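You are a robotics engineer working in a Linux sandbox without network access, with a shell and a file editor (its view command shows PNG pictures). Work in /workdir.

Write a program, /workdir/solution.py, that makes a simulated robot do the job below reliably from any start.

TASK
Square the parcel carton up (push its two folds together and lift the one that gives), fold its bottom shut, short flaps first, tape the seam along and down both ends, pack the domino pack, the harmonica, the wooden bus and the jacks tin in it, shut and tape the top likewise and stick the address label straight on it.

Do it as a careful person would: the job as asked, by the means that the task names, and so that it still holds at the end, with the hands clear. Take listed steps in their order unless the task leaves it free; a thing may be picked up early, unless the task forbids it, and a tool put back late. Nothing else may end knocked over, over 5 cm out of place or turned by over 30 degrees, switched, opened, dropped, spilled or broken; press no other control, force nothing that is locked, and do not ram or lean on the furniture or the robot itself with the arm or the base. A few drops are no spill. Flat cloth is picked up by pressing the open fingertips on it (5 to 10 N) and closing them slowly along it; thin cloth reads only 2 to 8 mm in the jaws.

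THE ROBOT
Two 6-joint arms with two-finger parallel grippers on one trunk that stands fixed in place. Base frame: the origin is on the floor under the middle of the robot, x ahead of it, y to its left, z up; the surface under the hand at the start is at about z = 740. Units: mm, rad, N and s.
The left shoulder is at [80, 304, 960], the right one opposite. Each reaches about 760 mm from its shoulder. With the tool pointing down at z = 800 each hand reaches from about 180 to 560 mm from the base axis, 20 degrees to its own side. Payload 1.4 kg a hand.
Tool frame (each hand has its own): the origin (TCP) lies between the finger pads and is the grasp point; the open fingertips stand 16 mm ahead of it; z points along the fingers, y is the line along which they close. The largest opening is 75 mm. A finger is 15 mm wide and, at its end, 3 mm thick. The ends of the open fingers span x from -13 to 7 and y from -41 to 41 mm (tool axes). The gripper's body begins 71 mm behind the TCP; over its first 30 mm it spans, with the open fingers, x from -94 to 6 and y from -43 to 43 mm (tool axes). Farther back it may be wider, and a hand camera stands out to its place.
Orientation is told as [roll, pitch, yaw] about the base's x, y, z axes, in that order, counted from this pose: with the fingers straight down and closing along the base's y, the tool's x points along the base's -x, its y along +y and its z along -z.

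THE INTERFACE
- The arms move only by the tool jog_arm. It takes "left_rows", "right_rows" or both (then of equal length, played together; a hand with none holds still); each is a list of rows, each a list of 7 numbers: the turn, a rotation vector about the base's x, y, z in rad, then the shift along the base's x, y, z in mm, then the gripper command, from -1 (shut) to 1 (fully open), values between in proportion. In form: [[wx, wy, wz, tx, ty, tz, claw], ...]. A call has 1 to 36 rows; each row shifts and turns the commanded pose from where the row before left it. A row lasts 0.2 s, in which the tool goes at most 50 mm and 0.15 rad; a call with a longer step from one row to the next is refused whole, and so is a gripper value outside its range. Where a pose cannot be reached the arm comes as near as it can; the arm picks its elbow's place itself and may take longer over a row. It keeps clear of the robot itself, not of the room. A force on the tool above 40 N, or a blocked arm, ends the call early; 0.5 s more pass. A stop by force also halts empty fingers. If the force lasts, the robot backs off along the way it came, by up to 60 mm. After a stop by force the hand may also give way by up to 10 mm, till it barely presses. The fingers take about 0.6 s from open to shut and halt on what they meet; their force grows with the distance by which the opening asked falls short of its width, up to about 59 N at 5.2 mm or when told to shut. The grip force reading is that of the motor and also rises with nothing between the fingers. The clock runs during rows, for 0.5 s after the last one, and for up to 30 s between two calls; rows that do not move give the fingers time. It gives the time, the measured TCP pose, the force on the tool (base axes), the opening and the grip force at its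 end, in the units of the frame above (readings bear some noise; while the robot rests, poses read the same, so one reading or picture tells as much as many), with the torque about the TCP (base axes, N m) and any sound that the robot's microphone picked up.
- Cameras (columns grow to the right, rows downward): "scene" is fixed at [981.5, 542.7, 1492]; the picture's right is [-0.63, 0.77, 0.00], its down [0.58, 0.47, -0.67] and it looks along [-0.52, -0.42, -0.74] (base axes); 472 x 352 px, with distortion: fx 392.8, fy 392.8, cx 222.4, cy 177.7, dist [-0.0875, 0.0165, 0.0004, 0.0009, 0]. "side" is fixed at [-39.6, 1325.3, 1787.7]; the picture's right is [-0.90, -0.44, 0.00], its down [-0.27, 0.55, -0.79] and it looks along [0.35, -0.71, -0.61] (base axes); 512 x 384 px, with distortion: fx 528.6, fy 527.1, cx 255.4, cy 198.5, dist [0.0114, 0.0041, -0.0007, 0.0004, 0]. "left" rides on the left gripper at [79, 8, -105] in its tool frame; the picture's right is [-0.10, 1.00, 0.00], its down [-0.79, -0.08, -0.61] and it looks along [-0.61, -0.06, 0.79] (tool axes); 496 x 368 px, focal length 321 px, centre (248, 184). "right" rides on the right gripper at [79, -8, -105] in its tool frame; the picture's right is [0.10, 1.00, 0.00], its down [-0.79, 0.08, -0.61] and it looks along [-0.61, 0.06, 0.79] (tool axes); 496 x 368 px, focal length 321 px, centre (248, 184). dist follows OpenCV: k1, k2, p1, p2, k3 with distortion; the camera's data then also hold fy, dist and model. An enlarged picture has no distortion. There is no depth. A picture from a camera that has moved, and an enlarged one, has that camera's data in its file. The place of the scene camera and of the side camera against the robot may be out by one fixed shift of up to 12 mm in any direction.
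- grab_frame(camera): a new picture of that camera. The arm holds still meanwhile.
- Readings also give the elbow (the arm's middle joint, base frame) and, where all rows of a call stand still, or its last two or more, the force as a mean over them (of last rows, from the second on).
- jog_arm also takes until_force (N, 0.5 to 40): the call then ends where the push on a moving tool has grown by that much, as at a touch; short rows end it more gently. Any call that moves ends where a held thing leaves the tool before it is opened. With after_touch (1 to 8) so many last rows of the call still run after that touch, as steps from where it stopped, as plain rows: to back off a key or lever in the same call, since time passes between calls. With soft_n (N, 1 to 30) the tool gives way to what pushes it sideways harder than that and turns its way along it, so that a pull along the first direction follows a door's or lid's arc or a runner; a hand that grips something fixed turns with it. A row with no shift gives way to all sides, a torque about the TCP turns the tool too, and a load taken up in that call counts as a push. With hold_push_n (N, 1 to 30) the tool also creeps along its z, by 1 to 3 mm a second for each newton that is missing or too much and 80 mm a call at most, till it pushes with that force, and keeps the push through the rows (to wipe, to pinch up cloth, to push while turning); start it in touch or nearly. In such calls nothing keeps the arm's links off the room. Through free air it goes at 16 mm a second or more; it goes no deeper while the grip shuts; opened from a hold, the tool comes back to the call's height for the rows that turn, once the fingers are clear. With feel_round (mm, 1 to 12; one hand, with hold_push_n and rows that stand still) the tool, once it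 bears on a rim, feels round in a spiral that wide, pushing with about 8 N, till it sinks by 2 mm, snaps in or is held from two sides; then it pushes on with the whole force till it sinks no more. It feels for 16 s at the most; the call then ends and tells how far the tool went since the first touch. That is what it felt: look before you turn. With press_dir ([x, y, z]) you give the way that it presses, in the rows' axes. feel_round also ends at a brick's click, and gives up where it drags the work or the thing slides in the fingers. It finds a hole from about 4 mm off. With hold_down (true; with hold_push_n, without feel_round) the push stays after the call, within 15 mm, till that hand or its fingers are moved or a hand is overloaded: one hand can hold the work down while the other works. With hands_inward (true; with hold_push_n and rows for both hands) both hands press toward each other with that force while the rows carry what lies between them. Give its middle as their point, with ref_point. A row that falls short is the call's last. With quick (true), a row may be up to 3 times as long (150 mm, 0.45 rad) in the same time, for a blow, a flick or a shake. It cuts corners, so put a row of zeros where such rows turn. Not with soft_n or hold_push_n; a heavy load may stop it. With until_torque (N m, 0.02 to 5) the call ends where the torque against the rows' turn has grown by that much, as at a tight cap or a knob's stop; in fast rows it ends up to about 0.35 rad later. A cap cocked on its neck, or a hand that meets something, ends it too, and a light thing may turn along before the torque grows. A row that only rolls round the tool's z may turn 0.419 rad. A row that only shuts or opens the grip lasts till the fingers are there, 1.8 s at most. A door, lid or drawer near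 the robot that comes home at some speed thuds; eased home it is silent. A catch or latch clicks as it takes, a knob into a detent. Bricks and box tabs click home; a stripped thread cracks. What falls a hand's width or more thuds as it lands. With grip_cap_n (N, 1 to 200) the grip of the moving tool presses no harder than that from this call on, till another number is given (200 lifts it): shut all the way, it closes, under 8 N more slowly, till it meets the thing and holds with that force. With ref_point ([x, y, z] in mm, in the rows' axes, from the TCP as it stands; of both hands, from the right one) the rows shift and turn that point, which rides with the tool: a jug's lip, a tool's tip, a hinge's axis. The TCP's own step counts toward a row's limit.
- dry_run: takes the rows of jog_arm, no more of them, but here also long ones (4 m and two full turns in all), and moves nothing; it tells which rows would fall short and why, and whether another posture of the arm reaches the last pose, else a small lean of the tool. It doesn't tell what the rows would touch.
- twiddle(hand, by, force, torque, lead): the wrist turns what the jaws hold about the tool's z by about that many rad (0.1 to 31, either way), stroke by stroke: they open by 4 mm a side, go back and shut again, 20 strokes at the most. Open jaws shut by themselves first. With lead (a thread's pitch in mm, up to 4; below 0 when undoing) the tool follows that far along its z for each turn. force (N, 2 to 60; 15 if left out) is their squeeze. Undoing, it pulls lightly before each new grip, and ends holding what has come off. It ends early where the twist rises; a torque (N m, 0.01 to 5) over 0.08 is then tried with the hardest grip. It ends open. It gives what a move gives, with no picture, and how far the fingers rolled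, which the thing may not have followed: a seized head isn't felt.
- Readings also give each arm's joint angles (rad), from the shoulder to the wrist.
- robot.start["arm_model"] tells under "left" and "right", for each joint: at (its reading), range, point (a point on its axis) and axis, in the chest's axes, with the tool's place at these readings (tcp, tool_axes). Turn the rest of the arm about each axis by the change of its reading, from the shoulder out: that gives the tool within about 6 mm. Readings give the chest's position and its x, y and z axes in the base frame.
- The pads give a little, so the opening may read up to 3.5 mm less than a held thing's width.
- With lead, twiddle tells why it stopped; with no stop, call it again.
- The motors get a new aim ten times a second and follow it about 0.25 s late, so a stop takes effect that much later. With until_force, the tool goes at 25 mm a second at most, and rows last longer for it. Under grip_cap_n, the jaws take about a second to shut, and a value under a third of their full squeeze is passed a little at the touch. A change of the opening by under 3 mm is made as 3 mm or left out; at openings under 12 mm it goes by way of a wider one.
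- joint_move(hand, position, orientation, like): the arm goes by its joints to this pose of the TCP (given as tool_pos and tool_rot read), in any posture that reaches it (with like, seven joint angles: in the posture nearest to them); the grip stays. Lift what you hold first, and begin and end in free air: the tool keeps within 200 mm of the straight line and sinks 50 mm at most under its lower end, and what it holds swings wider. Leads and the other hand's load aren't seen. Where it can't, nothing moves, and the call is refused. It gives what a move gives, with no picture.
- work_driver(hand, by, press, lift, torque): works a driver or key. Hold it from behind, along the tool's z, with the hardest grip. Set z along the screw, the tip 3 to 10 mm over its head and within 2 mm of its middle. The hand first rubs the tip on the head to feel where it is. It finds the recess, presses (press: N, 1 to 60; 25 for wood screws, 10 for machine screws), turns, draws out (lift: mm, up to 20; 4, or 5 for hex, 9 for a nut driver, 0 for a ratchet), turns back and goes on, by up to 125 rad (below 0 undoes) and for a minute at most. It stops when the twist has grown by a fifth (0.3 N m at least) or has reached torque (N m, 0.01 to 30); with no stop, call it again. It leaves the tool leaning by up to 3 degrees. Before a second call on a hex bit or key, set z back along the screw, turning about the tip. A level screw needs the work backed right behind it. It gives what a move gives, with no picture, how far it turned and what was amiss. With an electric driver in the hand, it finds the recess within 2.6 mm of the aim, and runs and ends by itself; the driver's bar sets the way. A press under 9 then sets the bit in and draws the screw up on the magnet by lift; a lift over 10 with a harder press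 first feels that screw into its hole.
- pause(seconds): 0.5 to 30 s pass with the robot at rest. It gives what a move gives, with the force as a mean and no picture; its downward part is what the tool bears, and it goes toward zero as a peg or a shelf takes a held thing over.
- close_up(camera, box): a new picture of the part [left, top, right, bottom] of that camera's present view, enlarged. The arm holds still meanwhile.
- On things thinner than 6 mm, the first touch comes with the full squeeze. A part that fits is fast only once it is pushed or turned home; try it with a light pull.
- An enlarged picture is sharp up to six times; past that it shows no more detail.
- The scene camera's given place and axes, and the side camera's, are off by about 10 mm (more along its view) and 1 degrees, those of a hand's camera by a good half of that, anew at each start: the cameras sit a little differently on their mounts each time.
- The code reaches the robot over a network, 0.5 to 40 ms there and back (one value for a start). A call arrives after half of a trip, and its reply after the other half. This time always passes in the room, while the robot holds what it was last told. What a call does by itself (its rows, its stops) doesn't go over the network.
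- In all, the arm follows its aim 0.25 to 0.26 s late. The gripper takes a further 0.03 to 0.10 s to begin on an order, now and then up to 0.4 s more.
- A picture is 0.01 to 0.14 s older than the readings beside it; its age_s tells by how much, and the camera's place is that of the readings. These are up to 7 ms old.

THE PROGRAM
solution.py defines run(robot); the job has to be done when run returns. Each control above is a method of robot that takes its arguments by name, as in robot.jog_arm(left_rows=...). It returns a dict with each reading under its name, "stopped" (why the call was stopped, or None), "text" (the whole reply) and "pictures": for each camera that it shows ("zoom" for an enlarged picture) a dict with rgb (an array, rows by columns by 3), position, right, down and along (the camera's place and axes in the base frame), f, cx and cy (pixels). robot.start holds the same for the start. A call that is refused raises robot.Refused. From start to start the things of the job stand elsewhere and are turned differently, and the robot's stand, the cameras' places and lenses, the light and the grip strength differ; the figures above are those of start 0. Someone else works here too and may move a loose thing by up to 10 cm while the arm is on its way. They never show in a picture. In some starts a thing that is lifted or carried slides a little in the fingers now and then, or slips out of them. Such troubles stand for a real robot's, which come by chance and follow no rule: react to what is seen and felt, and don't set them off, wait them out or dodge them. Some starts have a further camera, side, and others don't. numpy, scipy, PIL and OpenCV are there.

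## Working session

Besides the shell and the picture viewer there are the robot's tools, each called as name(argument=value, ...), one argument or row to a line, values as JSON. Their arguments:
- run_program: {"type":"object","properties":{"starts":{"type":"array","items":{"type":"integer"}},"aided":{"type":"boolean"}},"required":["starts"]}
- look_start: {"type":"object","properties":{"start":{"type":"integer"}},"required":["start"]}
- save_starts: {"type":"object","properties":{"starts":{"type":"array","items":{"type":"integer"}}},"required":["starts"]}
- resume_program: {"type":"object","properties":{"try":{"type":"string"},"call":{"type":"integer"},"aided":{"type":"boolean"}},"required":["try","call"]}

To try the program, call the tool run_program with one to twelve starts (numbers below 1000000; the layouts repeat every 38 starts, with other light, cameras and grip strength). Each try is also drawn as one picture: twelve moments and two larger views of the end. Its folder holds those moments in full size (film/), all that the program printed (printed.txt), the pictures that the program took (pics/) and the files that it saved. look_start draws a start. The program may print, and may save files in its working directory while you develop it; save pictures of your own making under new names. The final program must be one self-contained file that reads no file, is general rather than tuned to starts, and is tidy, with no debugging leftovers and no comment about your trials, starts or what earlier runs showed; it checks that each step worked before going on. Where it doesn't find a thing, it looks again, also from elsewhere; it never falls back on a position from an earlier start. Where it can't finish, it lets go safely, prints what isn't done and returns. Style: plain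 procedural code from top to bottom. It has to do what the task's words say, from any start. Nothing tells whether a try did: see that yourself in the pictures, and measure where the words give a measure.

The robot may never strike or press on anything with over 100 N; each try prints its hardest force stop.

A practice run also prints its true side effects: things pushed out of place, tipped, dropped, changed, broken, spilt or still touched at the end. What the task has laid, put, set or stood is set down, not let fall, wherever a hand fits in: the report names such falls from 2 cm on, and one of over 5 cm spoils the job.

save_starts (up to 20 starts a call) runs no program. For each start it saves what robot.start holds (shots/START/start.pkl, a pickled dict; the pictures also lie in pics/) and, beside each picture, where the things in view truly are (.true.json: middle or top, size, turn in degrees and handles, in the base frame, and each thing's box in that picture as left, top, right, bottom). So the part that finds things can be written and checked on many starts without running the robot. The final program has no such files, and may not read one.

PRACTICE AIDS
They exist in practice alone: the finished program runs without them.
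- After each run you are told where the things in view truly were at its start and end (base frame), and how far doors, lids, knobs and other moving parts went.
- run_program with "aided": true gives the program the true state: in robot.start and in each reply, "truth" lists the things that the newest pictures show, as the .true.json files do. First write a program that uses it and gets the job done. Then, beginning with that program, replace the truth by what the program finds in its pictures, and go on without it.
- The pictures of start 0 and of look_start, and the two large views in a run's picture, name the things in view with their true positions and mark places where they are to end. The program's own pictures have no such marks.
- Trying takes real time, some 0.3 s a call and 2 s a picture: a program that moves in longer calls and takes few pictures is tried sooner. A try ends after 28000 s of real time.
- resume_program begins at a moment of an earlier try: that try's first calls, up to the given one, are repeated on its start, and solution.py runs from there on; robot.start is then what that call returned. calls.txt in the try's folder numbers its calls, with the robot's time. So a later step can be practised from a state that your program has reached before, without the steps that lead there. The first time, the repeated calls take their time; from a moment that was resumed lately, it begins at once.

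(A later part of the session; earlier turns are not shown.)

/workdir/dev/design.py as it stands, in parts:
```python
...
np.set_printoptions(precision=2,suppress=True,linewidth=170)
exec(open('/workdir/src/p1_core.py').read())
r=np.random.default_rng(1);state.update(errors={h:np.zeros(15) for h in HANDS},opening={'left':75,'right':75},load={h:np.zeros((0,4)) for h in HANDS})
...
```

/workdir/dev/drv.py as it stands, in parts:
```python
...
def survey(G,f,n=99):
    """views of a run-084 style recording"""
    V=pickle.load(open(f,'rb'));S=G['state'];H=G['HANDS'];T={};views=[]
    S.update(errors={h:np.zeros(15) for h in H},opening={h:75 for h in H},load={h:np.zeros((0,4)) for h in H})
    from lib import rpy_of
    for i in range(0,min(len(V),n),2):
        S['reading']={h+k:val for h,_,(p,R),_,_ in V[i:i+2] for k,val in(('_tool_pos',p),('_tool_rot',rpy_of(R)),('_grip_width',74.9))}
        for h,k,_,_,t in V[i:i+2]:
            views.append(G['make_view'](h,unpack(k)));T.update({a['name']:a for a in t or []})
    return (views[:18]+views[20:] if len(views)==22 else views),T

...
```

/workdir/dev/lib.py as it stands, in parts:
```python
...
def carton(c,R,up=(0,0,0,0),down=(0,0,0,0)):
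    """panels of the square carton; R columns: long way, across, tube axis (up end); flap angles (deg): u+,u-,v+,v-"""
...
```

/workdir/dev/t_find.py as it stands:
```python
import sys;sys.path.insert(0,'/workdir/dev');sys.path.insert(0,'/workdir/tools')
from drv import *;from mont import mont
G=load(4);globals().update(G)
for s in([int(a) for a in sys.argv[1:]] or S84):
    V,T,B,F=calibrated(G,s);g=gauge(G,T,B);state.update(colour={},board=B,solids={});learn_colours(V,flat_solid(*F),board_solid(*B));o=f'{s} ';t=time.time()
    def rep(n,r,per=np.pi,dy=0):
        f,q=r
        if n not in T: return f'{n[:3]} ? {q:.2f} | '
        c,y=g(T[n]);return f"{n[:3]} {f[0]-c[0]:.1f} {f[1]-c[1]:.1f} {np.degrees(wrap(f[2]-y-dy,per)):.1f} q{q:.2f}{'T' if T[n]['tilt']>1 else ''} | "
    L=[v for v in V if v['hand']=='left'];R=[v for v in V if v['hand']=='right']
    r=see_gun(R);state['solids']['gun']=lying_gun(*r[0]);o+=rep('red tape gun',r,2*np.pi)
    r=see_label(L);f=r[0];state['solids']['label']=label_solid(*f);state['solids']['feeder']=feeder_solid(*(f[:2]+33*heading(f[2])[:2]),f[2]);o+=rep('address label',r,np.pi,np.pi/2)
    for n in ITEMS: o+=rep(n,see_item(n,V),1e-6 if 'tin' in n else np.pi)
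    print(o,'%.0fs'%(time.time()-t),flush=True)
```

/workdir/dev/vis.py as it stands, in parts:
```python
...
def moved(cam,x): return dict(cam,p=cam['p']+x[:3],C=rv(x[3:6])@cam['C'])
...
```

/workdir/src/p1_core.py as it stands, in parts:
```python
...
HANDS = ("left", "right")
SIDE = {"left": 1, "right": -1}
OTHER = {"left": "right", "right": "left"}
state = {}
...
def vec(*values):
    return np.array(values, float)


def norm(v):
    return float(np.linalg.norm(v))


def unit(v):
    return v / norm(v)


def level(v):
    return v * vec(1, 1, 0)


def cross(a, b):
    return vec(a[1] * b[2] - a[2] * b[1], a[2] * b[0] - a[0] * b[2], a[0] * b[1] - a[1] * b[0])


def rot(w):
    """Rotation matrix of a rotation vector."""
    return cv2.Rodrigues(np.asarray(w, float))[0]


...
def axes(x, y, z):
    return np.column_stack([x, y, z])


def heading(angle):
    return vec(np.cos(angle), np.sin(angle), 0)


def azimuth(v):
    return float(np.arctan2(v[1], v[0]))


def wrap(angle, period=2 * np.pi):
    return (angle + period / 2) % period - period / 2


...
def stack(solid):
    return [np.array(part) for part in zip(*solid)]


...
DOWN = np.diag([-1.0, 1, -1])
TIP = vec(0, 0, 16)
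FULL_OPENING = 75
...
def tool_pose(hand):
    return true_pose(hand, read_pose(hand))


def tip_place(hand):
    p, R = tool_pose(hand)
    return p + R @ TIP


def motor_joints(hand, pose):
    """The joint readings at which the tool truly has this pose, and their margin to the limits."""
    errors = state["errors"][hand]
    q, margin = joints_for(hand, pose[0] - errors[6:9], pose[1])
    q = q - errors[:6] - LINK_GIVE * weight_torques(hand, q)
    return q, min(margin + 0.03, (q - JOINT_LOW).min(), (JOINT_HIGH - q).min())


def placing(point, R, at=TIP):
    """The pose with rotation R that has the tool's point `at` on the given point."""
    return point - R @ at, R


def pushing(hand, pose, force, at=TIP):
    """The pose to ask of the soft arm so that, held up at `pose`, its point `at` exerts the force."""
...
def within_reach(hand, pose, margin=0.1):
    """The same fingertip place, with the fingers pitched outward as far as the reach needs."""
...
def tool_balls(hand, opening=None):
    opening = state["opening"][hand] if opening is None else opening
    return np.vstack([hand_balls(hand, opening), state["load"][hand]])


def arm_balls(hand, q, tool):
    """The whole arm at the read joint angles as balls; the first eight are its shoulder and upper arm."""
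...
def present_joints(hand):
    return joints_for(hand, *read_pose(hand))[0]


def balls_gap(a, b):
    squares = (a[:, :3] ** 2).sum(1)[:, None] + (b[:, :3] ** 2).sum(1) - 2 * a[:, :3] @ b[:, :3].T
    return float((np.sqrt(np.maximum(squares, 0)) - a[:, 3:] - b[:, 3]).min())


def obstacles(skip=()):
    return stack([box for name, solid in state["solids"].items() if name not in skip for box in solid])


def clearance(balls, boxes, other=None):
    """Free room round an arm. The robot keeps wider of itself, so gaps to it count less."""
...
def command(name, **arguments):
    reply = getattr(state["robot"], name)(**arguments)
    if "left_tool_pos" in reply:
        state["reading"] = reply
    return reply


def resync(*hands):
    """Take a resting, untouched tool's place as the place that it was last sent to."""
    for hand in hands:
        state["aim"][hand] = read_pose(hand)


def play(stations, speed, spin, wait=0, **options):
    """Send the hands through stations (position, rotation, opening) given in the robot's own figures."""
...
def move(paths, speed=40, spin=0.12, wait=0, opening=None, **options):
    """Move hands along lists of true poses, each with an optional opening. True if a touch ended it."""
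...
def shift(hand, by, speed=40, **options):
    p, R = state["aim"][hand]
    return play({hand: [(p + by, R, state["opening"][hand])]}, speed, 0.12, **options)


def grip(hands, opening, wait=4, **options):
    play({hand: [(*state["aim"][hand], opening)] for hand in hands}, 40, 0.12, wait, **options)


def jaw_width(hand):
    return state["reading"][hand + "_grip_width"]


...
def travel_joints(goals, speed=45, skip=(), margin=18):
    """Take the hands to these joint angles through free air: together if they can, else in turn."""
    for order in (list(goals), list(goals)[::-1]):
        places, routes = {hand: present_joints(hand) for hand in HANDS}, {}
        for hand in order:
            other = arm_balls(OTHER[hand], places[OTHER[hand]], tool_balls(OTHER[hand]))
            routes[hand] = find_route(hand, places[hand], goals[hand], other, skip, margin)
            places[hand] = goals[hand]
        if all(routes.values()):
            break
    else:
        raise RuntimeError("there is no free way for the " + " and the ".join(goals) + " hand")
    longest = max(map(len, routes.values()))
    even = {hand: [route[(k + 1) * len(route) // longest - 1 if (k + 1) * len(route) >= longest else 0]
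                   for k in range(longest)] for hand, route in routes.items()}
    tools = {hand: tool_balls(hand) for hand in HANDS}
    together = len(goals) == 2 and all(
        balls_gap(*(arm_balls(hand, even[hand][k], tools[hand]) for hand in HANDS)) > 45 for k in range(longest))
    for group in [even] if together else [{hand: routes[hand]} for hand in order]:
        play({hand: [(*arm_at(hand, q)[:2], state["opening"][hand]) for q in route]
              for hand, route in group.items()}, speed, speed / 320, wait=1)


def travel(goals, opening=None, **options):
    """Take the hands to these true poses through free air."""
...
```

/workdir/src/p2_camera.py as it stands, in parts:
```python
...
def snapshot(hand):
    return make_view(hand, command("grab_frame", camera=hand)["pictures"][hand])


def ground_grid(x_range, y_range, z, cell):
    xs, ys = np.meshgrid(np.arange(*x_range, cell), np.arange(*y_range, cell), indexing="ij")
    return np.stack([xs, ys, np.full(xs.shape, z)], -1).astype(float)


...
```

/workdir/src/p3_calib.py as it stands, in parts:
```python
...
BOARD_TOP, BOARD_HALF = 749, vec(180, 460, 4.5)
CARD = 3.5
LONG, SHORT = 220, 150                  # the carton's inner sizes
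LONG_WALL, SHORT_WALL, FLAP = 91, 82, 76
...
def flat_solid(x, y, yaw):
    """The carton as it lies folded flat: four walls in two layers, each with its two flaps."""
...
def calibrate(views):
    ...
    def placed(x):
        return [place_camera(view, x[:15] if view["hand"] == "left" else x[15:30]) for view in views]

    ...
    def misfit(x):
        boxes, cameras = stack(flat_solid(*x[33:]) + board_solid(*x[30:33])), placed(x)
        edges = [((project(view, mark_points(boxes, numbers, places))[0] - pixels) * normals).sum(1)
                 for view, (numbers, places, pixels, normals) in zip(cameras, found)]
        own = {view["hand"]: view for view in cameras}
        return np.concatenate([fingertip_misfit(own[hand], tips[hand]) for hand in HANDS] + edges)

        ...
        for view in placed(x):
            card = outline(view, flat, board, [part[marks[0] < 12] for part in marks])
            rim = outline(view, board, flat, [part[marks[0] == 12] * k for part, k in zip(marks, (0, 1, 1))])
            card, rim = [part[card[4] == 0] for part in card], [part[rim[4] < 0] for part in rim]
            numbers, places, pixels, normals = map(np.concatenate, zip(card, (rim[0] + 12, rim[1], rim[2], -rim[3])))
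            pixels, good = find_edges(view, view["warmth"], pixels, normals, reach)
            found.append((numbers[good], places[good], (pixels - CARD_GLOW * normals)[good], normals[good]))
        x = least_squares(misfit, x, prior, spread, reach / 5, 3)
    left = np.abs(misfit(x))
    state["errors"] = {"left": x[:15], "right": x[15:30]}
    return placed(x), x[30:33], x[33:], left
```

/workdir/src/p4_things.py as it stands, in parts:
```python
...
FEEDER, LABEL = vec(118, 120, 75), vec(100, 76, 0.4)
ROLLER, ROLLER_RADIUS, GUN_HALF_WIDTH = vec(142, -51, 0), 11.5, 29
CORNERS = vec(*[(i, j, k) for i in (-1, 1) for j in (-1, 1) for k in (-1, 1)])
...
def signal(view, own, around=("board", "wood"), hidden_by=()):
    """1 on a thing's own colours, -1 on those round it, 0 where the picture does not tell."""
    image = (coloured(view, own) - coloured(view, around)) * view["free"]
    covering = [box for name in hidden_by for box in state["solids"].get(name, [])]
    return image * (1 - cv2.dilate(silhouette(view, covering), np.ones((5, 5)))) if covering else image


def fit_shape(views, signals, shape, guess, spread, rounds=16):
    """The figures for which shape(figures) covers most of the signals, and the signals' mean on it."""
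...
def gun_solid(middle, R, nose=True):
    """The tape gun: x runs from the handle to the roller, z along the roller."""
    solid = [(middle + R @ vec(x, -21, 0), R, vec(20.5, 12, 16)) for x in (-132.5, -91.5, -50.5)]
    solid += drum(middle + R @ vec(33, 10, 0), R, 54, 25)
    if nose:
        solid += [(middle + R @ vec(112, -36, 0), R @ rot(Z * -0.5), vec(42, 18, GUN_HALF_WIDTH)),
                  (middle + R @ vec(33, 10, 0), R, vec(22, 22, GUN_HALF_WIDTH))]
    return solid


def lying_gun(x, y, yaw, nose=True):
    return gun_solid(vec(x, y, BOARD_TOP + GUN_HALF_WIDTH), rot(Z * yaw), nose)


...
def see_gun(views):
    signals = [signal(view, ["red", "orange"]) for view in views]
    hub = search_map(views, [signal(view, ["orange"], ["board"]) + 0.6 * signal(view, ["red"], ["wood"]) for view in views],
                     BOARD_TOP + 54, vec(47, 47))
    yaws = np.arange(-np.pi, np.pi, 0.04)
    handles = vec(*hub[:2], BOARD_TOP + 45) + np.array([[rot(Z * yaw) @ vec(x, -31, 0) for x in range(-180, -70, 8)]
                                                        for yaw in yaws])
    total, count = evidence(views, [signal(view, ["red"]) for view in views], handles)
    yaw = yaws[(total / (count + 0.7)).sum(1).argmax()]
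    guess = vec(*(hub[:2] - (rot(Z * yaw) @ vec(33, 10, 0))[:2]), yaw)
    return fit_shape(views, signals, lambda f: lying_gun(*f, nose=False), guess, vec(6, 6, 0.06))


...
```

View /workdir/v/a.png

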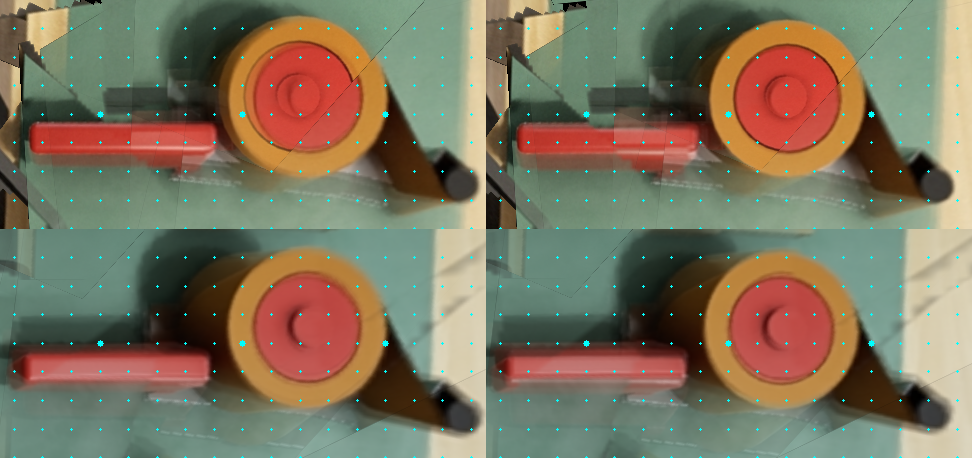

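```bash
cd /workdir
python - <<'E'
s=open('src/p1_core.py').read()
s=s.replace('''              for hand, route in group.items()}, speed, speed / 320, wait=1)
''','''              for hand, route in group.items()}, speed, speed / 320, wait=1)
    resync(*goals)
''')
s+='''

def settle(goals, speed=20):
    """Move to true poses in free air, then make up for what the soft joints have left."""
    for _ in range(2):
        move({hand: [pose] for hand, pose in goals.items()}, speed)
        resync(*goals)


def room_for(hand, pose, boxes, opening=None):
    """How well a pose can be taken: the free room round the arm, less where a joint nears its limit."""
    q, margin = motor_joints(hand, pose)
    if margin < 0.03:
        return -100
    return min(clearance(arm_balls(hand, q, tool_balls(hand, opening)), boxes), 150 * margin)
'''
open('src/p1_core.py','w').write(s)
s=open('src/p2_camera.py').read()
s=s.replace('''def ground_grid''','''def vantage(hand, target, distance, toward, steep, others=()):
    """Joint angles from which the hand's camera sees the target, about so far off and in about that direction."""
    offset, turned = state["mount"][hand]
    sight = unit(turned @ vec(0, -0.3, 1))
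    across = unit(Y - sight * sight[1])
    in_tool, here, options = axes(sight, across, cross(sight, across)), present_joints(hand), []
    for aside in np.arange(-1.6, 1.61, 0.4):
        for slope in np.clip(steep + vec(-0.4, -0.2, 0, 0.2), 0.3, 1.5):
            facing = rot(Z * (toward + aside)) @ rot(Y * slope)
            for roll in np.arange(-2, 2.1, 0.5):
                R = facing @ rot(X * roll) @ in_tool.T
                for scale in (0.8, 1, 1.2):
                    q, margin = motor_joints(hand, (target - facing[:, 0] * distance * scale - R @ offset, R))
                    cost = (aside * np.cos(slope)) ** 2 + 2 * (slope - steep) ** 2 + 3 * (scale - 1) ** 2
                    if margin > 0.12:
                        options.append((cost + 0.02 * norm(q - here) ** 2, *q))
    boxes, tool = obstacles(), tool_balls(hand)
    for option in sorted(options):
        balls = arm_balls(hand, vec(*option[1:]), tool)
        if clearance(balls, boxes) > 25 and all(balls_gap(balls, other) > 70 for other in others):
            return vec(*option[1:])
    raise RuntimeError(f"the {hand} camera cannot be aimed at {target.round()}")


def look(targets, distance, toward=1.2, steep=0.95):
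    """Views of the hands' targets; each hand looks inward by `toward` from straight ahead."""
    goals, taken = {}, [arm_balls(hand, present_joints(hand), tool_balls(hand)) for hand in HANDS if hand not in targets]
    for hand, target in targets.items():
        state["opening"][hand] = state["opening"][hand] if len(state["load"][hand]) else FULL_OPENING
        goals[hand] = vantage(hand, target, distance, -SIDE[hand] * toward, steep, taken)
        taken.append(arm_balls(hand, goals[hand], tool_balls(hand)))
    travel_joints(goals)
    return [snapshot(hand) for hand in targets]


def ground_grid''')
open('src/p2_camera.py','w').write(s)
s=open('src/p3_calib.py').read()
s=s.replace('''    left = np.abs(misfit(x))
    state["errors"] = {"left": x[:15], "right": x[15:30]}
    return placed(x), x[30:33], x[33:], left
''','''    state["errors"] = {"left": x[:15], "right": x[15:30]}
    for view in placed(x):
        p, R = view["tool"]
        state["mount"][view["hand"]] = R.T @ (view["eye"] - p), R.T @ view["axes"]
    return placed(x), x[30:33], x[33:], np.abs(misfit(x))
''')
open('src/p3_calib.py','w').write(s)
s=open('src/p4_things.py').read()
s=s.replace('vec(x, -21, 0), R, vec(20.5, 12, 16)) for x in (-132.5, -91.5, -50.5)','vec(x, -17.5, 0), R, vec(21.5, 11.5, 16)) for x in (-131.5, -88.5, -45.5)').replace('vec(33, 10, 0)','ROLL').replace('ROLLER, ROLLER_RADIUS, GUN_HALF_WIDTH = vec(142, -51, 0), 11.5, 29','ROLL, ROLLER, ROLLER_RADIUS, GUN_HALF_WIDTH = vec(38, 11, 0), vec(142, -51, 0), 11.5, 29').replace('vec(x, -31, 0) for x in range(-180, -70, 8)','vec(x, -28, 0) for x in range(-185, -70, 8)')
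open('src/p4_things.py','w').write(s)
E
sed -i "s/S.update(errors=/S.update(mount={},errors=/" dev/drv.py
cat > src/p5_carton.py <<'E'


# ---------------------------------------------------------------- the carton
# A carton is told by its stance and eight figures: x, y, yaw, the angle between its walls, and the
# folds of the two short and the two long flaps at the end that is worked on.

SQUARE = np.pi / 2
HALF_LONG, HALF_SHORT = (LONG + CARD) / 2, (SHORT + CARD) / 2
HINGE_RISE = (SHORT_WALL / 2, SHORT_WALL / 2, LONG_WALL / 2, LONG_WALL / 2)


def carton_frame(stance, figures):
    """The carton's middle, its long way, the way across, and the way to the end that is worked on."""
    x, y, yaw, shear = figures[:4]
    along = heading(yaw)
    if stance == "lying":
        return vec(x, y, BOARD_TOP + CARD / 2 + HALF_SHORT * np.sin(shear)), along, Z, cross(Z, along)
    height = LONG_WALL / 2 + (FLAP if stance == "on flaps" else CARD / 2)
    return vec(x, y, BOARD_TOP + height), along, cross(along, Z), Z


def walls(stance, figures):
    """Middle and outward direction of the two short and the two long walls."""
    middle, along, across, _ = carton_frame(stance, figures)
    sine, cosine = np.sin(figures[3]), np.cos(figures[3])
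    return ([(middle + s * HALF_LONG * along, s * (along * sine + across * cosine)) for s in (1, -1)]
            + [(middle + s * HALF_SHORT * (across * sine - along * cosine), s * across) for s in (1, -1)])


def carton_solid(stance, figures):
    up, solid = carton_frame(stance, figures)[3], []
    other_end = SQUARE if stance == "on bottom" else 0
    for (middle, out), rise, length, fold in zip(walls(stance, figures), HINGE_RISE, (SHORT, SHORT, LONG, LONG), figures[4:]):
        edge = cross(up, out)
        solid.append((middle, axes(out, edge, up), vec(CARD / 2, length / 2 + CARD / 2, rise)))
        for way, angle in ((up, fold), (-up, other_end)):
            flap, face = way * np.cos(angle) - out * np.sin(angle), out * np.cos(angle) + way * np.sin(angle)
            solid.append((middle + way * rise + flap * FLAP / 2, axes(face, edge, flap), vec(CARD, length - 6, FLAP) / 2))
    return solid


def expect_carton(stance=None, place=None, yaw=None, shear=None, short=None, long=None):
    """Note what a step should have made of the carton."""
    figures = state["carton"][1].copy()
    for part, value in ((slice(0, 2), place), (2, yaw), (3, shear), (slice(4, 6), short), (slice(6, 8), long)):
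        if value is not None:
            figures[part] = value
    state["carton"] = stance or state["carton"][0], figures
    state["solids"]["carton"] = carton_solid(*state["carton"])


def card_signals(views):
    return [signal(view, ["card"], ["board", "wood", "white", "black", "steel"], ["gun"]) for view in views]


def see_carton(shear=0.02, short=0.02, long=0.02):
    """Measure the carton; the arguments tell how unsure its angles are. It is sought further if it has moved."""
    stance, figures = state["carton"]
    views = []
    for toward, doubt in ((1.2, 1), (0.6, 4), (1.7, 6)):
        middle = carton_frame(stance, figures)[0]
        views += look({hand: middle + Z * 15 for hand in HANDS}, 400, toward)
        signals, spread = card_signals(views), vec(12, 12, 0.08, shear, short, short, long, long)
        rough = fit_shape(views, signals, lambda f: carton_solid(stance, [*f, *figures[3:]]), figures[:3], 2 * doubt * spread[:3], 10)[0]
        found, quality = fit_shape(views, signals, lambda f: carton_solid(stance, f), vec(*rough, *figures[3:]),
                                   spread * vec(0.5, 0.5, 0.5, 1, 1, 1, 1, 1), 22)
        report("carton", views, found, quality)
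        if quality > 0.45:
            state["carton"] = stance, found
            expect_carton()
            return found
    raise RuntimeError("the carton is not where or how it should be")


def hinges(kind):
    """Each hand's short or long flap of the standing carton: its hinge's middle, the way out, and its number."""
    numbers = (0, 1) if kind == "short" else (2, 3)
    sides = walls(*state["carton"])
    chosen = {hand: max(numbers, key=lambda k: SIDE[hand] * sides[k][1][1]) for hand in HANDS}
    return {hand: (sides[k][0] + Z * HINGE_RISE[k], sides[k][1], k) for hand, k in chosen.items()}


def flap_face(hinge, fold):
    """The outward direction of a flap's outer face."""
    return hinge[1] * np.cos(fold) + Z * np.sin(fold)


def on_flap(hinge, fold, radius, gap):
    return hinge[0] + flap_face(hinge, fold + SQUARE) * radius + flap_face(hinge, fold) * gap


def leaning_in(hand, out, lean):
    """Turns a tool that points down so that it leans against a face that looks along `out`."""
    return rot(Z * (azimuth(SIDE[hand] * out) - SQUARE)) @ rot(X * -SIDE[hand] * lean)


def pointing(toward, tilt):
    """Fingers tilted from straight down toward an azimuth."""
    return rot(Z * toward) @ rot(Y * -tilt) @ DOWN


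def both(pose_of, *steps):
    return {hand: [pose_of(hand, *step) for step in steps] for hand in HANDS}


def park(*hands):
    travel_joints({hand: vec(-0.3, -0.05, 1.55, 1.3, SQUARE, 0) for hand in hands})


def work_place(kind):
    """Where the standing carton is put so that the hands reach it and it stays clear of gun and feeder."""
    x, y, _ = state["board"]
    if kind == "across":
        return vec(max(420, x - 92), np.clip(0, y - 70, y + 70))
    if kind == "packing":
        return vec(max(400, x - 110), np.clip(0, y - 110, y + 110))
    return vec(max(405, x - 110), max(-95, y - 130))


def press_down(goals, force, at=TIP):
    """Bring fingertips down on a surface at about these poses; returns by how much it lay higher."""
    move({hand: [pose, pushing(hand, pose, -force * Z, at)] for hand, pose in goals.items()}, 4, wait=1)
    return {hand: (tool_pose(hand)[0] + tool_pose(hand)[1] @ at - p - R @ at)[2] for hand, (p, R) in goals.items()}


def raised(pose, by):
    return pose[0] + Z * by, pose[1]


def see_flat():
    """Measure the flat carton."""
    flat, views = state["flat"], []
    for toward, doubt in ((1.0, 1), (0.4, 4)):
        views += look({hand: vec(*flat[:2], BOARD_TOP) + Y * 60 * SIDE[hand] for hand in HANDS}, 360, toward, 1.2)
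        signals = card_signals(views)
        found = fit_shape(views, signals, lambda f: flat_solid(*f), flat, vec(25, 25, 0.1) * doubt, 10)[0]
        found, quality = fit_shape(views, signals, lambda f: flat_solid(*f), found, vec(4, 4, 0.02), 10)
        report("flat", views, found, quality)
        if quality > 0.7:
            state["flat"], state["solids"]["carton"] = found, flat_solid(*found)
            return found
    raise RuntimeError("the flat carton is not to be seen")


def slide_flat(goal):
    """Slide the flat carton to the goal (x, y, yaw) under two fingertips."""
    start = state["flat"]

    def pose(hand, share, force=0, height=0):
        x, y, yaw = start + (goal - start) * share
        spot = vec(x, y, BOARD_TOP + 11 + height) + rot(Z * yaw) @ vec(-10, 120 * SIDE[hand], 0)
        return pushing(hand, within_reach(hand, placing(spot, pointing(-0.4 * SIDE[hand], 0.15))), -force * Z)

    travel({hand: pose(hand, 0, height=45) for hand in HANDS}, opening=0)
    move(both(pose, (0,), (0, 6)), 6, wait=1)
    held = {hand: tip_place(hand) - pose(hand, 0)[0] for hand in HANDS}
    move(both(pose, *[(share, 6) for share in (0.25, 0.5, 0.75, 1)]), 10)
    for _ in range(2):
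        lags = {hand: level(pose(hand, 1)[0] + held[hand] - tip_place(hand)) for hand in HANDS}
        play({hand: [(state["aim"][hand][0] + lags[hand], state["aim"][hand][1], 0)] for hand in HANDS}, 8, 0.12)
    here = {hand: tool_pose(hand) for hand in HANDS}
    move({hand: [raised(here[hand], 3), raised(here[hand], 50)] for hand in HANDS}, 15)
    state["flat"], state["solids"]["carton"] = goal, flat_solid(*goal)


def lift_fold():
    """Hold the lower layer down by its free rim, and raise the fold that gives well past upright."""
    x, y, yaw = state["flat"]
    origin, Q, rim = vec(x, y, BOARD_TOP), rot(Z * yaw), -LONG_WALL / 2 - FLAP
    finger, radius = vec(0, -FULL_OPENING / 2, 16), 147

    def pin(forward, height):
        return placing(origin + Q @ vec(rim + forward, 65, height), Q @ rot(Y * -0.65) @ rot(Z * -SQUARE) @ DOWN)

    def shovel(inward, height, angle=0.0):
        lean, pitch = 0.7 + 0.3 * min(angle / 0.35, 1), np.interp(angle, (1.4, 1.75), (-0.45, 0.15))
        return placing(origin + Q @ vec(rim + 35, inward - 185, height), Q @ rot(X * lean) @ rot(Y * pitch) @ DOWN, finger)

    def lifting(angle):
        r = radius - 17 * min(angle, 0.7) - np.interp(angle, (1.2, 1.6), (0, 5))
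        force = Q @ (1.5 * (angle < 1.5) * vec(0, np.cos(angle), -np.sin(angle)) + vec(0, np.sin(angle), np.cos(angle)))
        return pushing("right", shovel(14 + radius - r * np.cos(angle), 1.5 + r * np.sin(angle), angle), force, finger)

    state["opening"].update(left=0, right=FULL_OPENING)
    travel({"left": pin(-12, 35), "right": shovel(-8, 35)})
    pin_floor = press_down({"left": pin(-12, 0)}, 4)["left"]
    shovel_floor = press_down({"right": shovel(-8, 0)}, 3, finger)["right"]
    settle({"left": pin(-12, pin_floor + 6.5)}, 6)
    move({"left": [pin(8, pin_floor + 6.5), pin(8, pin_floor + 2)]}, 5)
    move({"left": [pushing("left", tool_pose("left"), Q @ vec(3, 0, -15))]}, 10)
    move({"right": [shovel(-8, shovel_floor + 1), shovel(14, shovel_floor + 1)]}, 5)
    sweep = [lifting(angle) for angle in np.radians([*range(10, 121, 10), 124])]
    move({"right": sweep}, 12)
    command("pause", seconds=8)
    move({"right": sweep[-2:5:-1]}, 12)
    shift("right", Q @ vec(0, -50, 10), 15)
    p, R = tool_pose("left")
    move({"left": [(p + Q @ vec(-5, 0, 15), R), (p + Q @ vec(-35, 0, 50), R)]}, 15)
    middle = origin + Q @ vec(0, 75 - HALF_SHORT * np.cos(1.25), 0)
    state["carton"] = "lying", vec(*middle[:2], yaw + SQUARE, 1.25, 0, 0, 0, 0)
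    expect_carton()


def stand_up():
    """Take the lying tube by its upper long flap and stand it on its other end."""
    stance, figures = state["carton"]
    shear, yaw, goal, last_yaw = figures[3], figures[2] - SQUARE, work_place("across"), -0.25
    hinge = walls(stance, figures)[2][0] - heading(yaw) * LONG_WALL / 2

    def holding(hinge, yaw, slope, free):
        frame = rot(Z * yaw) @ rot(Y * slope)
        fingers = vec(np.cos(0.7), np.sin(0.7), 0)
        return hinge - frame @ vec(free, 10, 0), frame @ axes(cross(-Z, fingers), -Z, fingers)

    def tipped(angle, lift):
        tall, deep = SHORT + CARD, LONG_WALL + FLAP
        out = tall * np.sin(angle) - deep * np.cos(angle) - HALF_SHORT
        height = (tall * np.sin(shear) + CARD / 2) * np.cos(angle) + deep * np.sin(angle) + lift
        return holding(vec(*goal, BOARD_TOP) + rot(Z * last_yaw) @ vec(out, -HALF_SHORT * np.cos(shear), height),
                       last_yaw, min(angle + 0.15, SQUARE), 60)

    p, R = holding(hinge, yaw, 0.6, 52)
    ahead, left = heading(yaw), heading(yaw + SQUARE)
    p = vec(*p[:2], hinge[2] + 6) - 6 * ahead
    travel({"right": (p - 50 * ahead - 40 * left + 50 * Z, R)}, opening=56)
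    move({"right": [(p - 35 * ahead - 20 * left, R), (p, R)]}, 25)
    move({"right": [(p + Z * 5, R, 37), (p + Z * 15, R, 19), (p + Z * 35, R, 0), (p + Z * 60, R),
                    (p + Z * 90 - 10 * ahead, R)]}, wait=1, grip_cap_n=200)
    if jaw_width("right") > 1:
        move({"right": [tipped(*step) for step in ((0.75, 15), (0.95, 12), (1.15, 2), (1.3, -1), (1.45, -3), (1.57, -5))]},
             25, 0.1, wait=1)
        expect_carton("on flaps", goal, last_yaw + SQUARE)
    grip(["right"], 45)
    p, R = tool_pose("right")
    move({"right": [within_reach("right", (p - 55 * R[:, 2], R))]})


def true_up(beyond, back):
    """Hold the standing tube by its short flaps, shear it beyond square so that its creases set, and bring it back."""
    stance, (x, y, yaw, shear) = state["carton"][0], state["carton"][1][:4]
    yaw, goal = wrap(yaw - SQUARE, np.pi) + SQUARE, work_place("across")
    rim = carton_frame(*state["carton"])[0][2] + SHORT_WALL / 2 + FLAP

    def pose(hand, place, yaw, shear, height):
        spot = vec(*place, rim + height) + SIDE[hand] * HALF_LONG * heading(yaw)
        return within_reach(hand, (spot, pointing(yaw + shear - np.pi, 0.55)), 0.03)

    travel({hand: pose(hand, (x, y), yaw, shear, 40) for hand in HANDS}, opening=45)
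    move(both(pose, ((x, y), yaw, shear, -15)), 20)
    grip(HANDS, 0, 5, grip_cap_n=200)
    if min(map(jaw_width, HANDS)) > 1:
        move(both(pose, *[(goal, 1.36 - 0.3 * (a - SQUARE), a, -13) for a in np.linspace(SQUARE, beyond, 4)]), 15, 0.08)
        command("pause", seconds=8)
        move(both(pose, *[(goal, SQUARE - 0.55 * (a - SQUARE), a, -14) for a in np.linspace(beyond, back, 4)]), 15, 0.08)
        expect_carton(stance, goal, SQUARE, SQUARE)
    grip(HANDS, 45, 5)
    move({hand: [within_reach(hand, raised(tool_pose(hand), 55))] for hand in HANDS})


def turn_carton(goal, last_yaw):
    """Slide and turn the standing carton, held by an upright long flap with the right hand."""
    middle, yaw = carton_frame(*state["carton"])[0], wrap(state["carton"][1][2] - 0.8, np.pi) + 0.8

    def pose(share, back=0, lift=0):
        along = heading(yaw + (last_yaw - yaw) * share)
        spot = middle + vec(*(goal - middle[:2]) * share, LONG_WALL / 2 + 60 + lift) + HALF_SHORT * cross(along, Z)
        fingers = along * np.sin(0.7) - Z * np.cos(0.7)
        return within_reach("right", (spot - back * fingers, axes(cross(cross(Z, along), fingers), cross(Z, along), fingers)), 0.03)

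    travel({"right": pose(0, 60, 15)}, opening=42)
    move({"right": [pose(0)]}, 25)
    grip(["right"], 0, grip_cap_n=200)
    if jaw_width("right") > 1:
        move({"right": [pose(share, lift=1) for share in np.linspace(0, 1, 6)]}, 20, 0.1)
        expect_carton(place=goal, yaw=last_yaw)
    grip(["right"], 42)
    p, R = tool_pose("right")
    move({"right": [within_reach("right", (p - 60 * R[:, 2], R))]})


def fold_short_flaps(farthest):
    """Fold both short flaps at once, so far past flat that they spring back no higher than flat."""
    hinge = hinges("short")

    def pose(hand, degrees, force=0, radius=52, gap=0):
        fold, face = np.radians(degrees), flap_face(hinge[hand], np.radians(degrees))
        lean = np.interp(degrees, (0, 45, 90, 120, 150), (1.05, 0.9, 0.72, 0.6, 0.42))
        R = (rot(face * -SIDE[hand] * 0.3 * max(0, 1 - degrees / 60)) @ leaning_in(hand, hinge[hand][1], lean)
             @ rot(Z * -SIDE[hand] * SQUARE) @ DOWN)
        at = vec(np.interp(degrees, (55, 85), (-5, 6)), 0, 16)
        touching = placing(on_flap(hinge[hand], fold, radius, gap + CARD / 2), R, at)
        return within_reach(hand, touching) if gap else pushing(hand, touching, -force * face, at)

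    travel({hand: pose(hand, 0, gap=30) for hand in HANDS}, opening=48)
    move(both(pose, *[(a, min(a / 4, 5)) for a in (5, *range(15, farthest - 5, 15), farthest)]), 10)
    command("pause", seconds=6)
    move(both(pose, (135,), (120,), (100,), (80,), (60,), (10, 0, 95, 20)), 15)
    expect_carton(short=SQUARE)


def fold_long_flap(hand):
    """Crease one long flap while the other hand braces the opposite wall."""
    hinge, other = hinges("long"), OTHER[hand]

    def pose(hand, degrees, radius, gap, lean):
        R = leaning_in(hand, hinge[hand][1], lean) @ rot(Y * -0.24) @ DOWN
        return placing(on_flap(hinge[hand], np.radians(degrees), radius, gap + 2.5), R)

    def folding(degrees, gap=0):
        lean = np.interp(degrees, (0, 20, 45, 90), (1.35, 1.25, 0.9, 0.55))
        return pose(hand, degrees, np.interp(degrees, (10, 50), (46, 52)), gap, lean)

    def bracing(gap):
        return pose(other, 0, -9, gap, 1.25)

    travel({hand: folding(0, 25), other: bracing(25)}, opening=0)
    move({hand: [folding(0, 3)], other: [bracing(-3)]}, 10)
    move({hand: [folding(a, -3) for a in (10, 20, 35, 50, 70, 85, 97)]}, 10)
    command("pause", seconds=6)
    move({hand: [folding(70), folding(45), folding(20, 25)], other: [bracing(gap) for gap in (10, 25, 25)]}, 15)
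    state["carton"][1][4 + hinge[hand][2]] = 0.9
    expect_carton()


def turn_over():
    """Lift the carton between two fingertips near one lower end, so that it swings round, and tip it on its bottom."""
    middle, along = carton_frame(*state["carton"])[:2]
    near, goal = -along * np.sign(along[0]), work_place("taping")
    grasp, reach = middle + 30 * near - 58 * Z, vec(HALF_LONG + CARD / 2 + 30, LONG_WALL / 2 + CARD / 2 + 58)
    edge = vec(*goal, BOARD_TOP) + near * (HALF_LONG + CARD / 2)

    def pose(hand, point, gap=0, force=0):
        out = SIDE[hand] * cross(near, Z)
        R = leaning_in(hand, out, 0.78) @ rot(Y * -0.24) @ DOWN
        return pushing(hand, placing(point + out * (HALF_SHORT + CARD + gap), R), -force * out)

    def above_edge(angle, lift):
        return edge + (norm(reach) + lift) * (Z * np.cos(angle) - near * np.sin(angle))

    travel({hand: pose(hand, grasp + Z * 20, 30) for hand in HANDS}, opening=0)
    move(both(pose, (grasp, 20), (grasp, 3)), 15)
    move(both(pose, (grasp, 0, 5)), 4, wait=2)
    last = above_edge(np.arctan2(*reach), -2)
    for point in (vec(*grasp[:2], BOARD_TOP + norm(reach) + 15), above_edge(0.15, 15)):
        move(both(pose, (point, 0, 5)), 10, wait=3)
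    move(both(pose, *[(above_edge(angle, -2), 0, 5) for angle in (0.2, 0.45, 0.7)], (last, 0, 5)), 8, wait=1)
    move(both(pose, (last,)), 5)
    move(both(pose, (last, 30)), 15)
    expect_carton("on bottom", goal, short=0, long=0)
E
cat > src/p6_tape.py <<'E'


# ---------------------------------------------------------------- taping

GUN_GRASP = vec(-48, -17.5, -4), pointing(0, 0.5)       # the tool's pose in the gun's frame
FINGER_EDGE = vec(6, 0, 16)


def as_balls(solid, pose):
    """A solid that is held, as balls in the frame of the tool's pose."""
    balls = []
    for middle, R, half in solid:
        radius = max(half.min(), 6)
        spots = [np.linspace(-1, 1, 1 + int(1.2 * h / radius - 0.5)) * max(h - radius, 0) for h in half]
        balls += [(*(middle + R @ spot - pose[0]) @ pose[1], 1.1 * radius)
                  for spot in np.stack(np.meshgrid(*spots), -1).reshape(-1, 3)]
    return np.array(balls)


def gun_grasp(x, y, yaw):
    return vec(x, y, BOARD_TOP + GUN_HALF_WIDTH) + rot(Z * yaw) @ GUN_GRASP[0], rot(Z * yaw) @ GUN_GRASP[1]


def find_gun():
    """Measure the tape gun where it lies."""
    views = []
    for toward, distance in ((0, 330), (0.8, 400), (-0.8, 400)):
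        views += look({"right": vec(*state["gun"][:2], BOARD_TOP)}, distance, toward, 1.3)
        found, quality = see_gun(views)
        report("gun", views, found, quality)
        if quality > 0.5:
            state["gun"], state["solids"]["gun"] = found, lying_gun(*found)
            return found
    raise RuntimeError("the tape gun is not to be seen")


def take_gun():
    for _ in range(3):
        grasp = gun_grasp(*find_gun())
        travel({"right": raised(grasp, 65)}, opening=55)
        move({"right": [grasp]}, 20)
        grip(["right"], 0, 5, grip_cap_n=200)
        if 17 < jaw_width("right") < 27:
            state["load"]["right"] = as_balls(state["solids"].pop("gun"), grasp)
            state["in hand"] = GUN_GRASP[1].T @ -GUN_GRASP[0], GUN_GRASP[1].T
            move({"right": [raised(grasp, 80)]}, 20)
            return
        grip(["right"], 55)
        move({"right": [raised(grasp, 80)]})
    raise RuntimeError("the tape gun cannot be taken")


def measure_gun_in_hand():
    """Where the gun sits in the fingers, from the hand's own camera."""
    view = snapshot("right")
    (p, R), (middle, turned) = view["tool"], state["in hand"]

    def held(f):
        return rot(f[3:]) @ middle + f[:3], rot(f[3:]) @ turned

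    found, quality = fit_shape([view], [signal(view, ["red", "orange"], ["board", "wood", "white", "card"])],
                               lambda f: gun_solid(p + R @ held(f)[0], R @ held(f)[1], nose=False),
                               np.zeros(6), vec(2, 0.5, 2, 0.01, 0.06, 0.01))
    state["in hand"] = held(found)
    report("held gun", [view], found, quality)


def put_gun_back():
    x, y, yaw = state["gun home"]
    middle, turned = state["in hand"]
    R = rot(Z * yaw) @ turned.T
    pose = vec(x, y, BOARD_TOP + GUN_HALF_WIDTH) - R @ middle, R
    travel({"right": raised(pose, 50)}, speed=30)
    settle({"right": raised(pose, 15)})
    move({"right": [raised(pose, -4)]}, 5, wait=1)
    grip(["right"], 55)
    state["load"]["right"], state["gun"], state["solids"]["gun"] = np.zeros((0, 4)), state["gun home"], lying_gun(x, y, yaw)
    move({"right": [raised(pose, 75)]})


def tape_seam():
    """Hold the long flaps down, and lay one strip up the far end, along the seam and down the near end."""
    middle, along = carton_frame(*state["carton"])[:2]
    near, top = -along * np.sign(along[0]), middle + Z * (LONG_WALL + CARD) / 2
    across, wall = cross(Z, near), HALF_LONG + CARD / 2 + ROLLER_RADIUS

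    def holding(ahead, aside, inward, height=0, force=0):
        R = pointing(azimuth(-near) - inward, 0.75)
        return pushing("left", placing(top + near * ahead + across * aside + Z * height, R, FINGER_EDGE), -force * Z, FINGER_EDGE)

    def rolling(ahead, height, slant, forward=0, down=0):
        handle = near * np.sin(slant) + Z * np.cos(slant)
        gun_middle, turned = state["in hand"]
        at = gun_middle + turned @ ROLLER
        pose = placing(top + near * ahead + Z * height, axes(-handle, cross(handle, across), across) @ turned.T, at)
        return pushing("right", pose, near * forward - Z * down, at)

    def roll(*steps, speed=6):
        move({"right": [rolling(*step) for step in steps]}, speed, 0.06, wait=1)
        report("roller", [], (top, near), 0)

    travel({"left": holding(72, 0, 0.6, 85)}, opening=FULL_OPENING)
    move({"left": [holding(72, 0, 0.6)]}, 15)
    move({"left": [holding(72, 0, 0.6, force=16)]}, 5, wait=2)
    expect_carton(long=SQUARE)
    take_gun()
    travel({"right": rolling(-150, 70, 0.6)}, speed=30)
    measure_gun_in_hand()
    move({"right": [rolling(-wall - 15, 25, 0.45)]}, 20)
    settle({"right": rolling(-wall - 15, -42, 0.25)})
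    measure_gun_in_hand()
    settle({"right": rolling(-wall - 10, -42, 0.25)})
    state["heard"] = ""
    roll((-wall, -42, 0.25, 6), speed=4)
    roll((-wall, -25, 0.3, 5), (-wall, -8, 0.35, 2), (-wall, 0, 0.38, 1.5))
    roll((4 - wall, 8, 0.5, 1, 1), (13 - wall, ROLLER_RADIUS, 0.6, 0, 5), (-75, ROLLER_RADIUS, 0.65, 0, 7))
    move({"left": [holding(72, 0, 0.6, 5), holding(72, 0, 0.6, 22)]}, 10)
    move({"left": [holding(60, -50, 0.9, 25), holding(30, -56, 1.2, 25), holding(-20, -56, 1.4, 25), holding(-20, -56, 1.4)]},
         20, opening=0)
    move({"left": [holding(-20, -56, 1.4, force=16)]}, 5, wait=1)
    roll((-30, ROLLER_RADIUS, 0.65, 0, 7), (50, ROLLER_RADIUS, 0.7, 0, 7), (100, ROLLER_RADIUS, 0.9, 0, 5))
    roll((wall - 13, ROLLER_RADIUS, 0.9, 1, 3), (wall - 1, 5, 0.92, 1), (wall, -12, 0.92, -2, 1), (wall, -30, 0.92, -4, 1),
         (wall, -44, 0.92, -4, 1))
    roll((wall, -44, 0.62, -4, 1))
    roll((wall, -44, 0.7), (wall + 25, -35, 0.8), (wall + 15, 50, 0.8), speed=10)
    move({"left": [raised(tool_pose("left"), 10), raised(tool_pose("left"), 50)]}, 20)
    park("left")
    put_gun_back()
E
```

```text
(no output)
```

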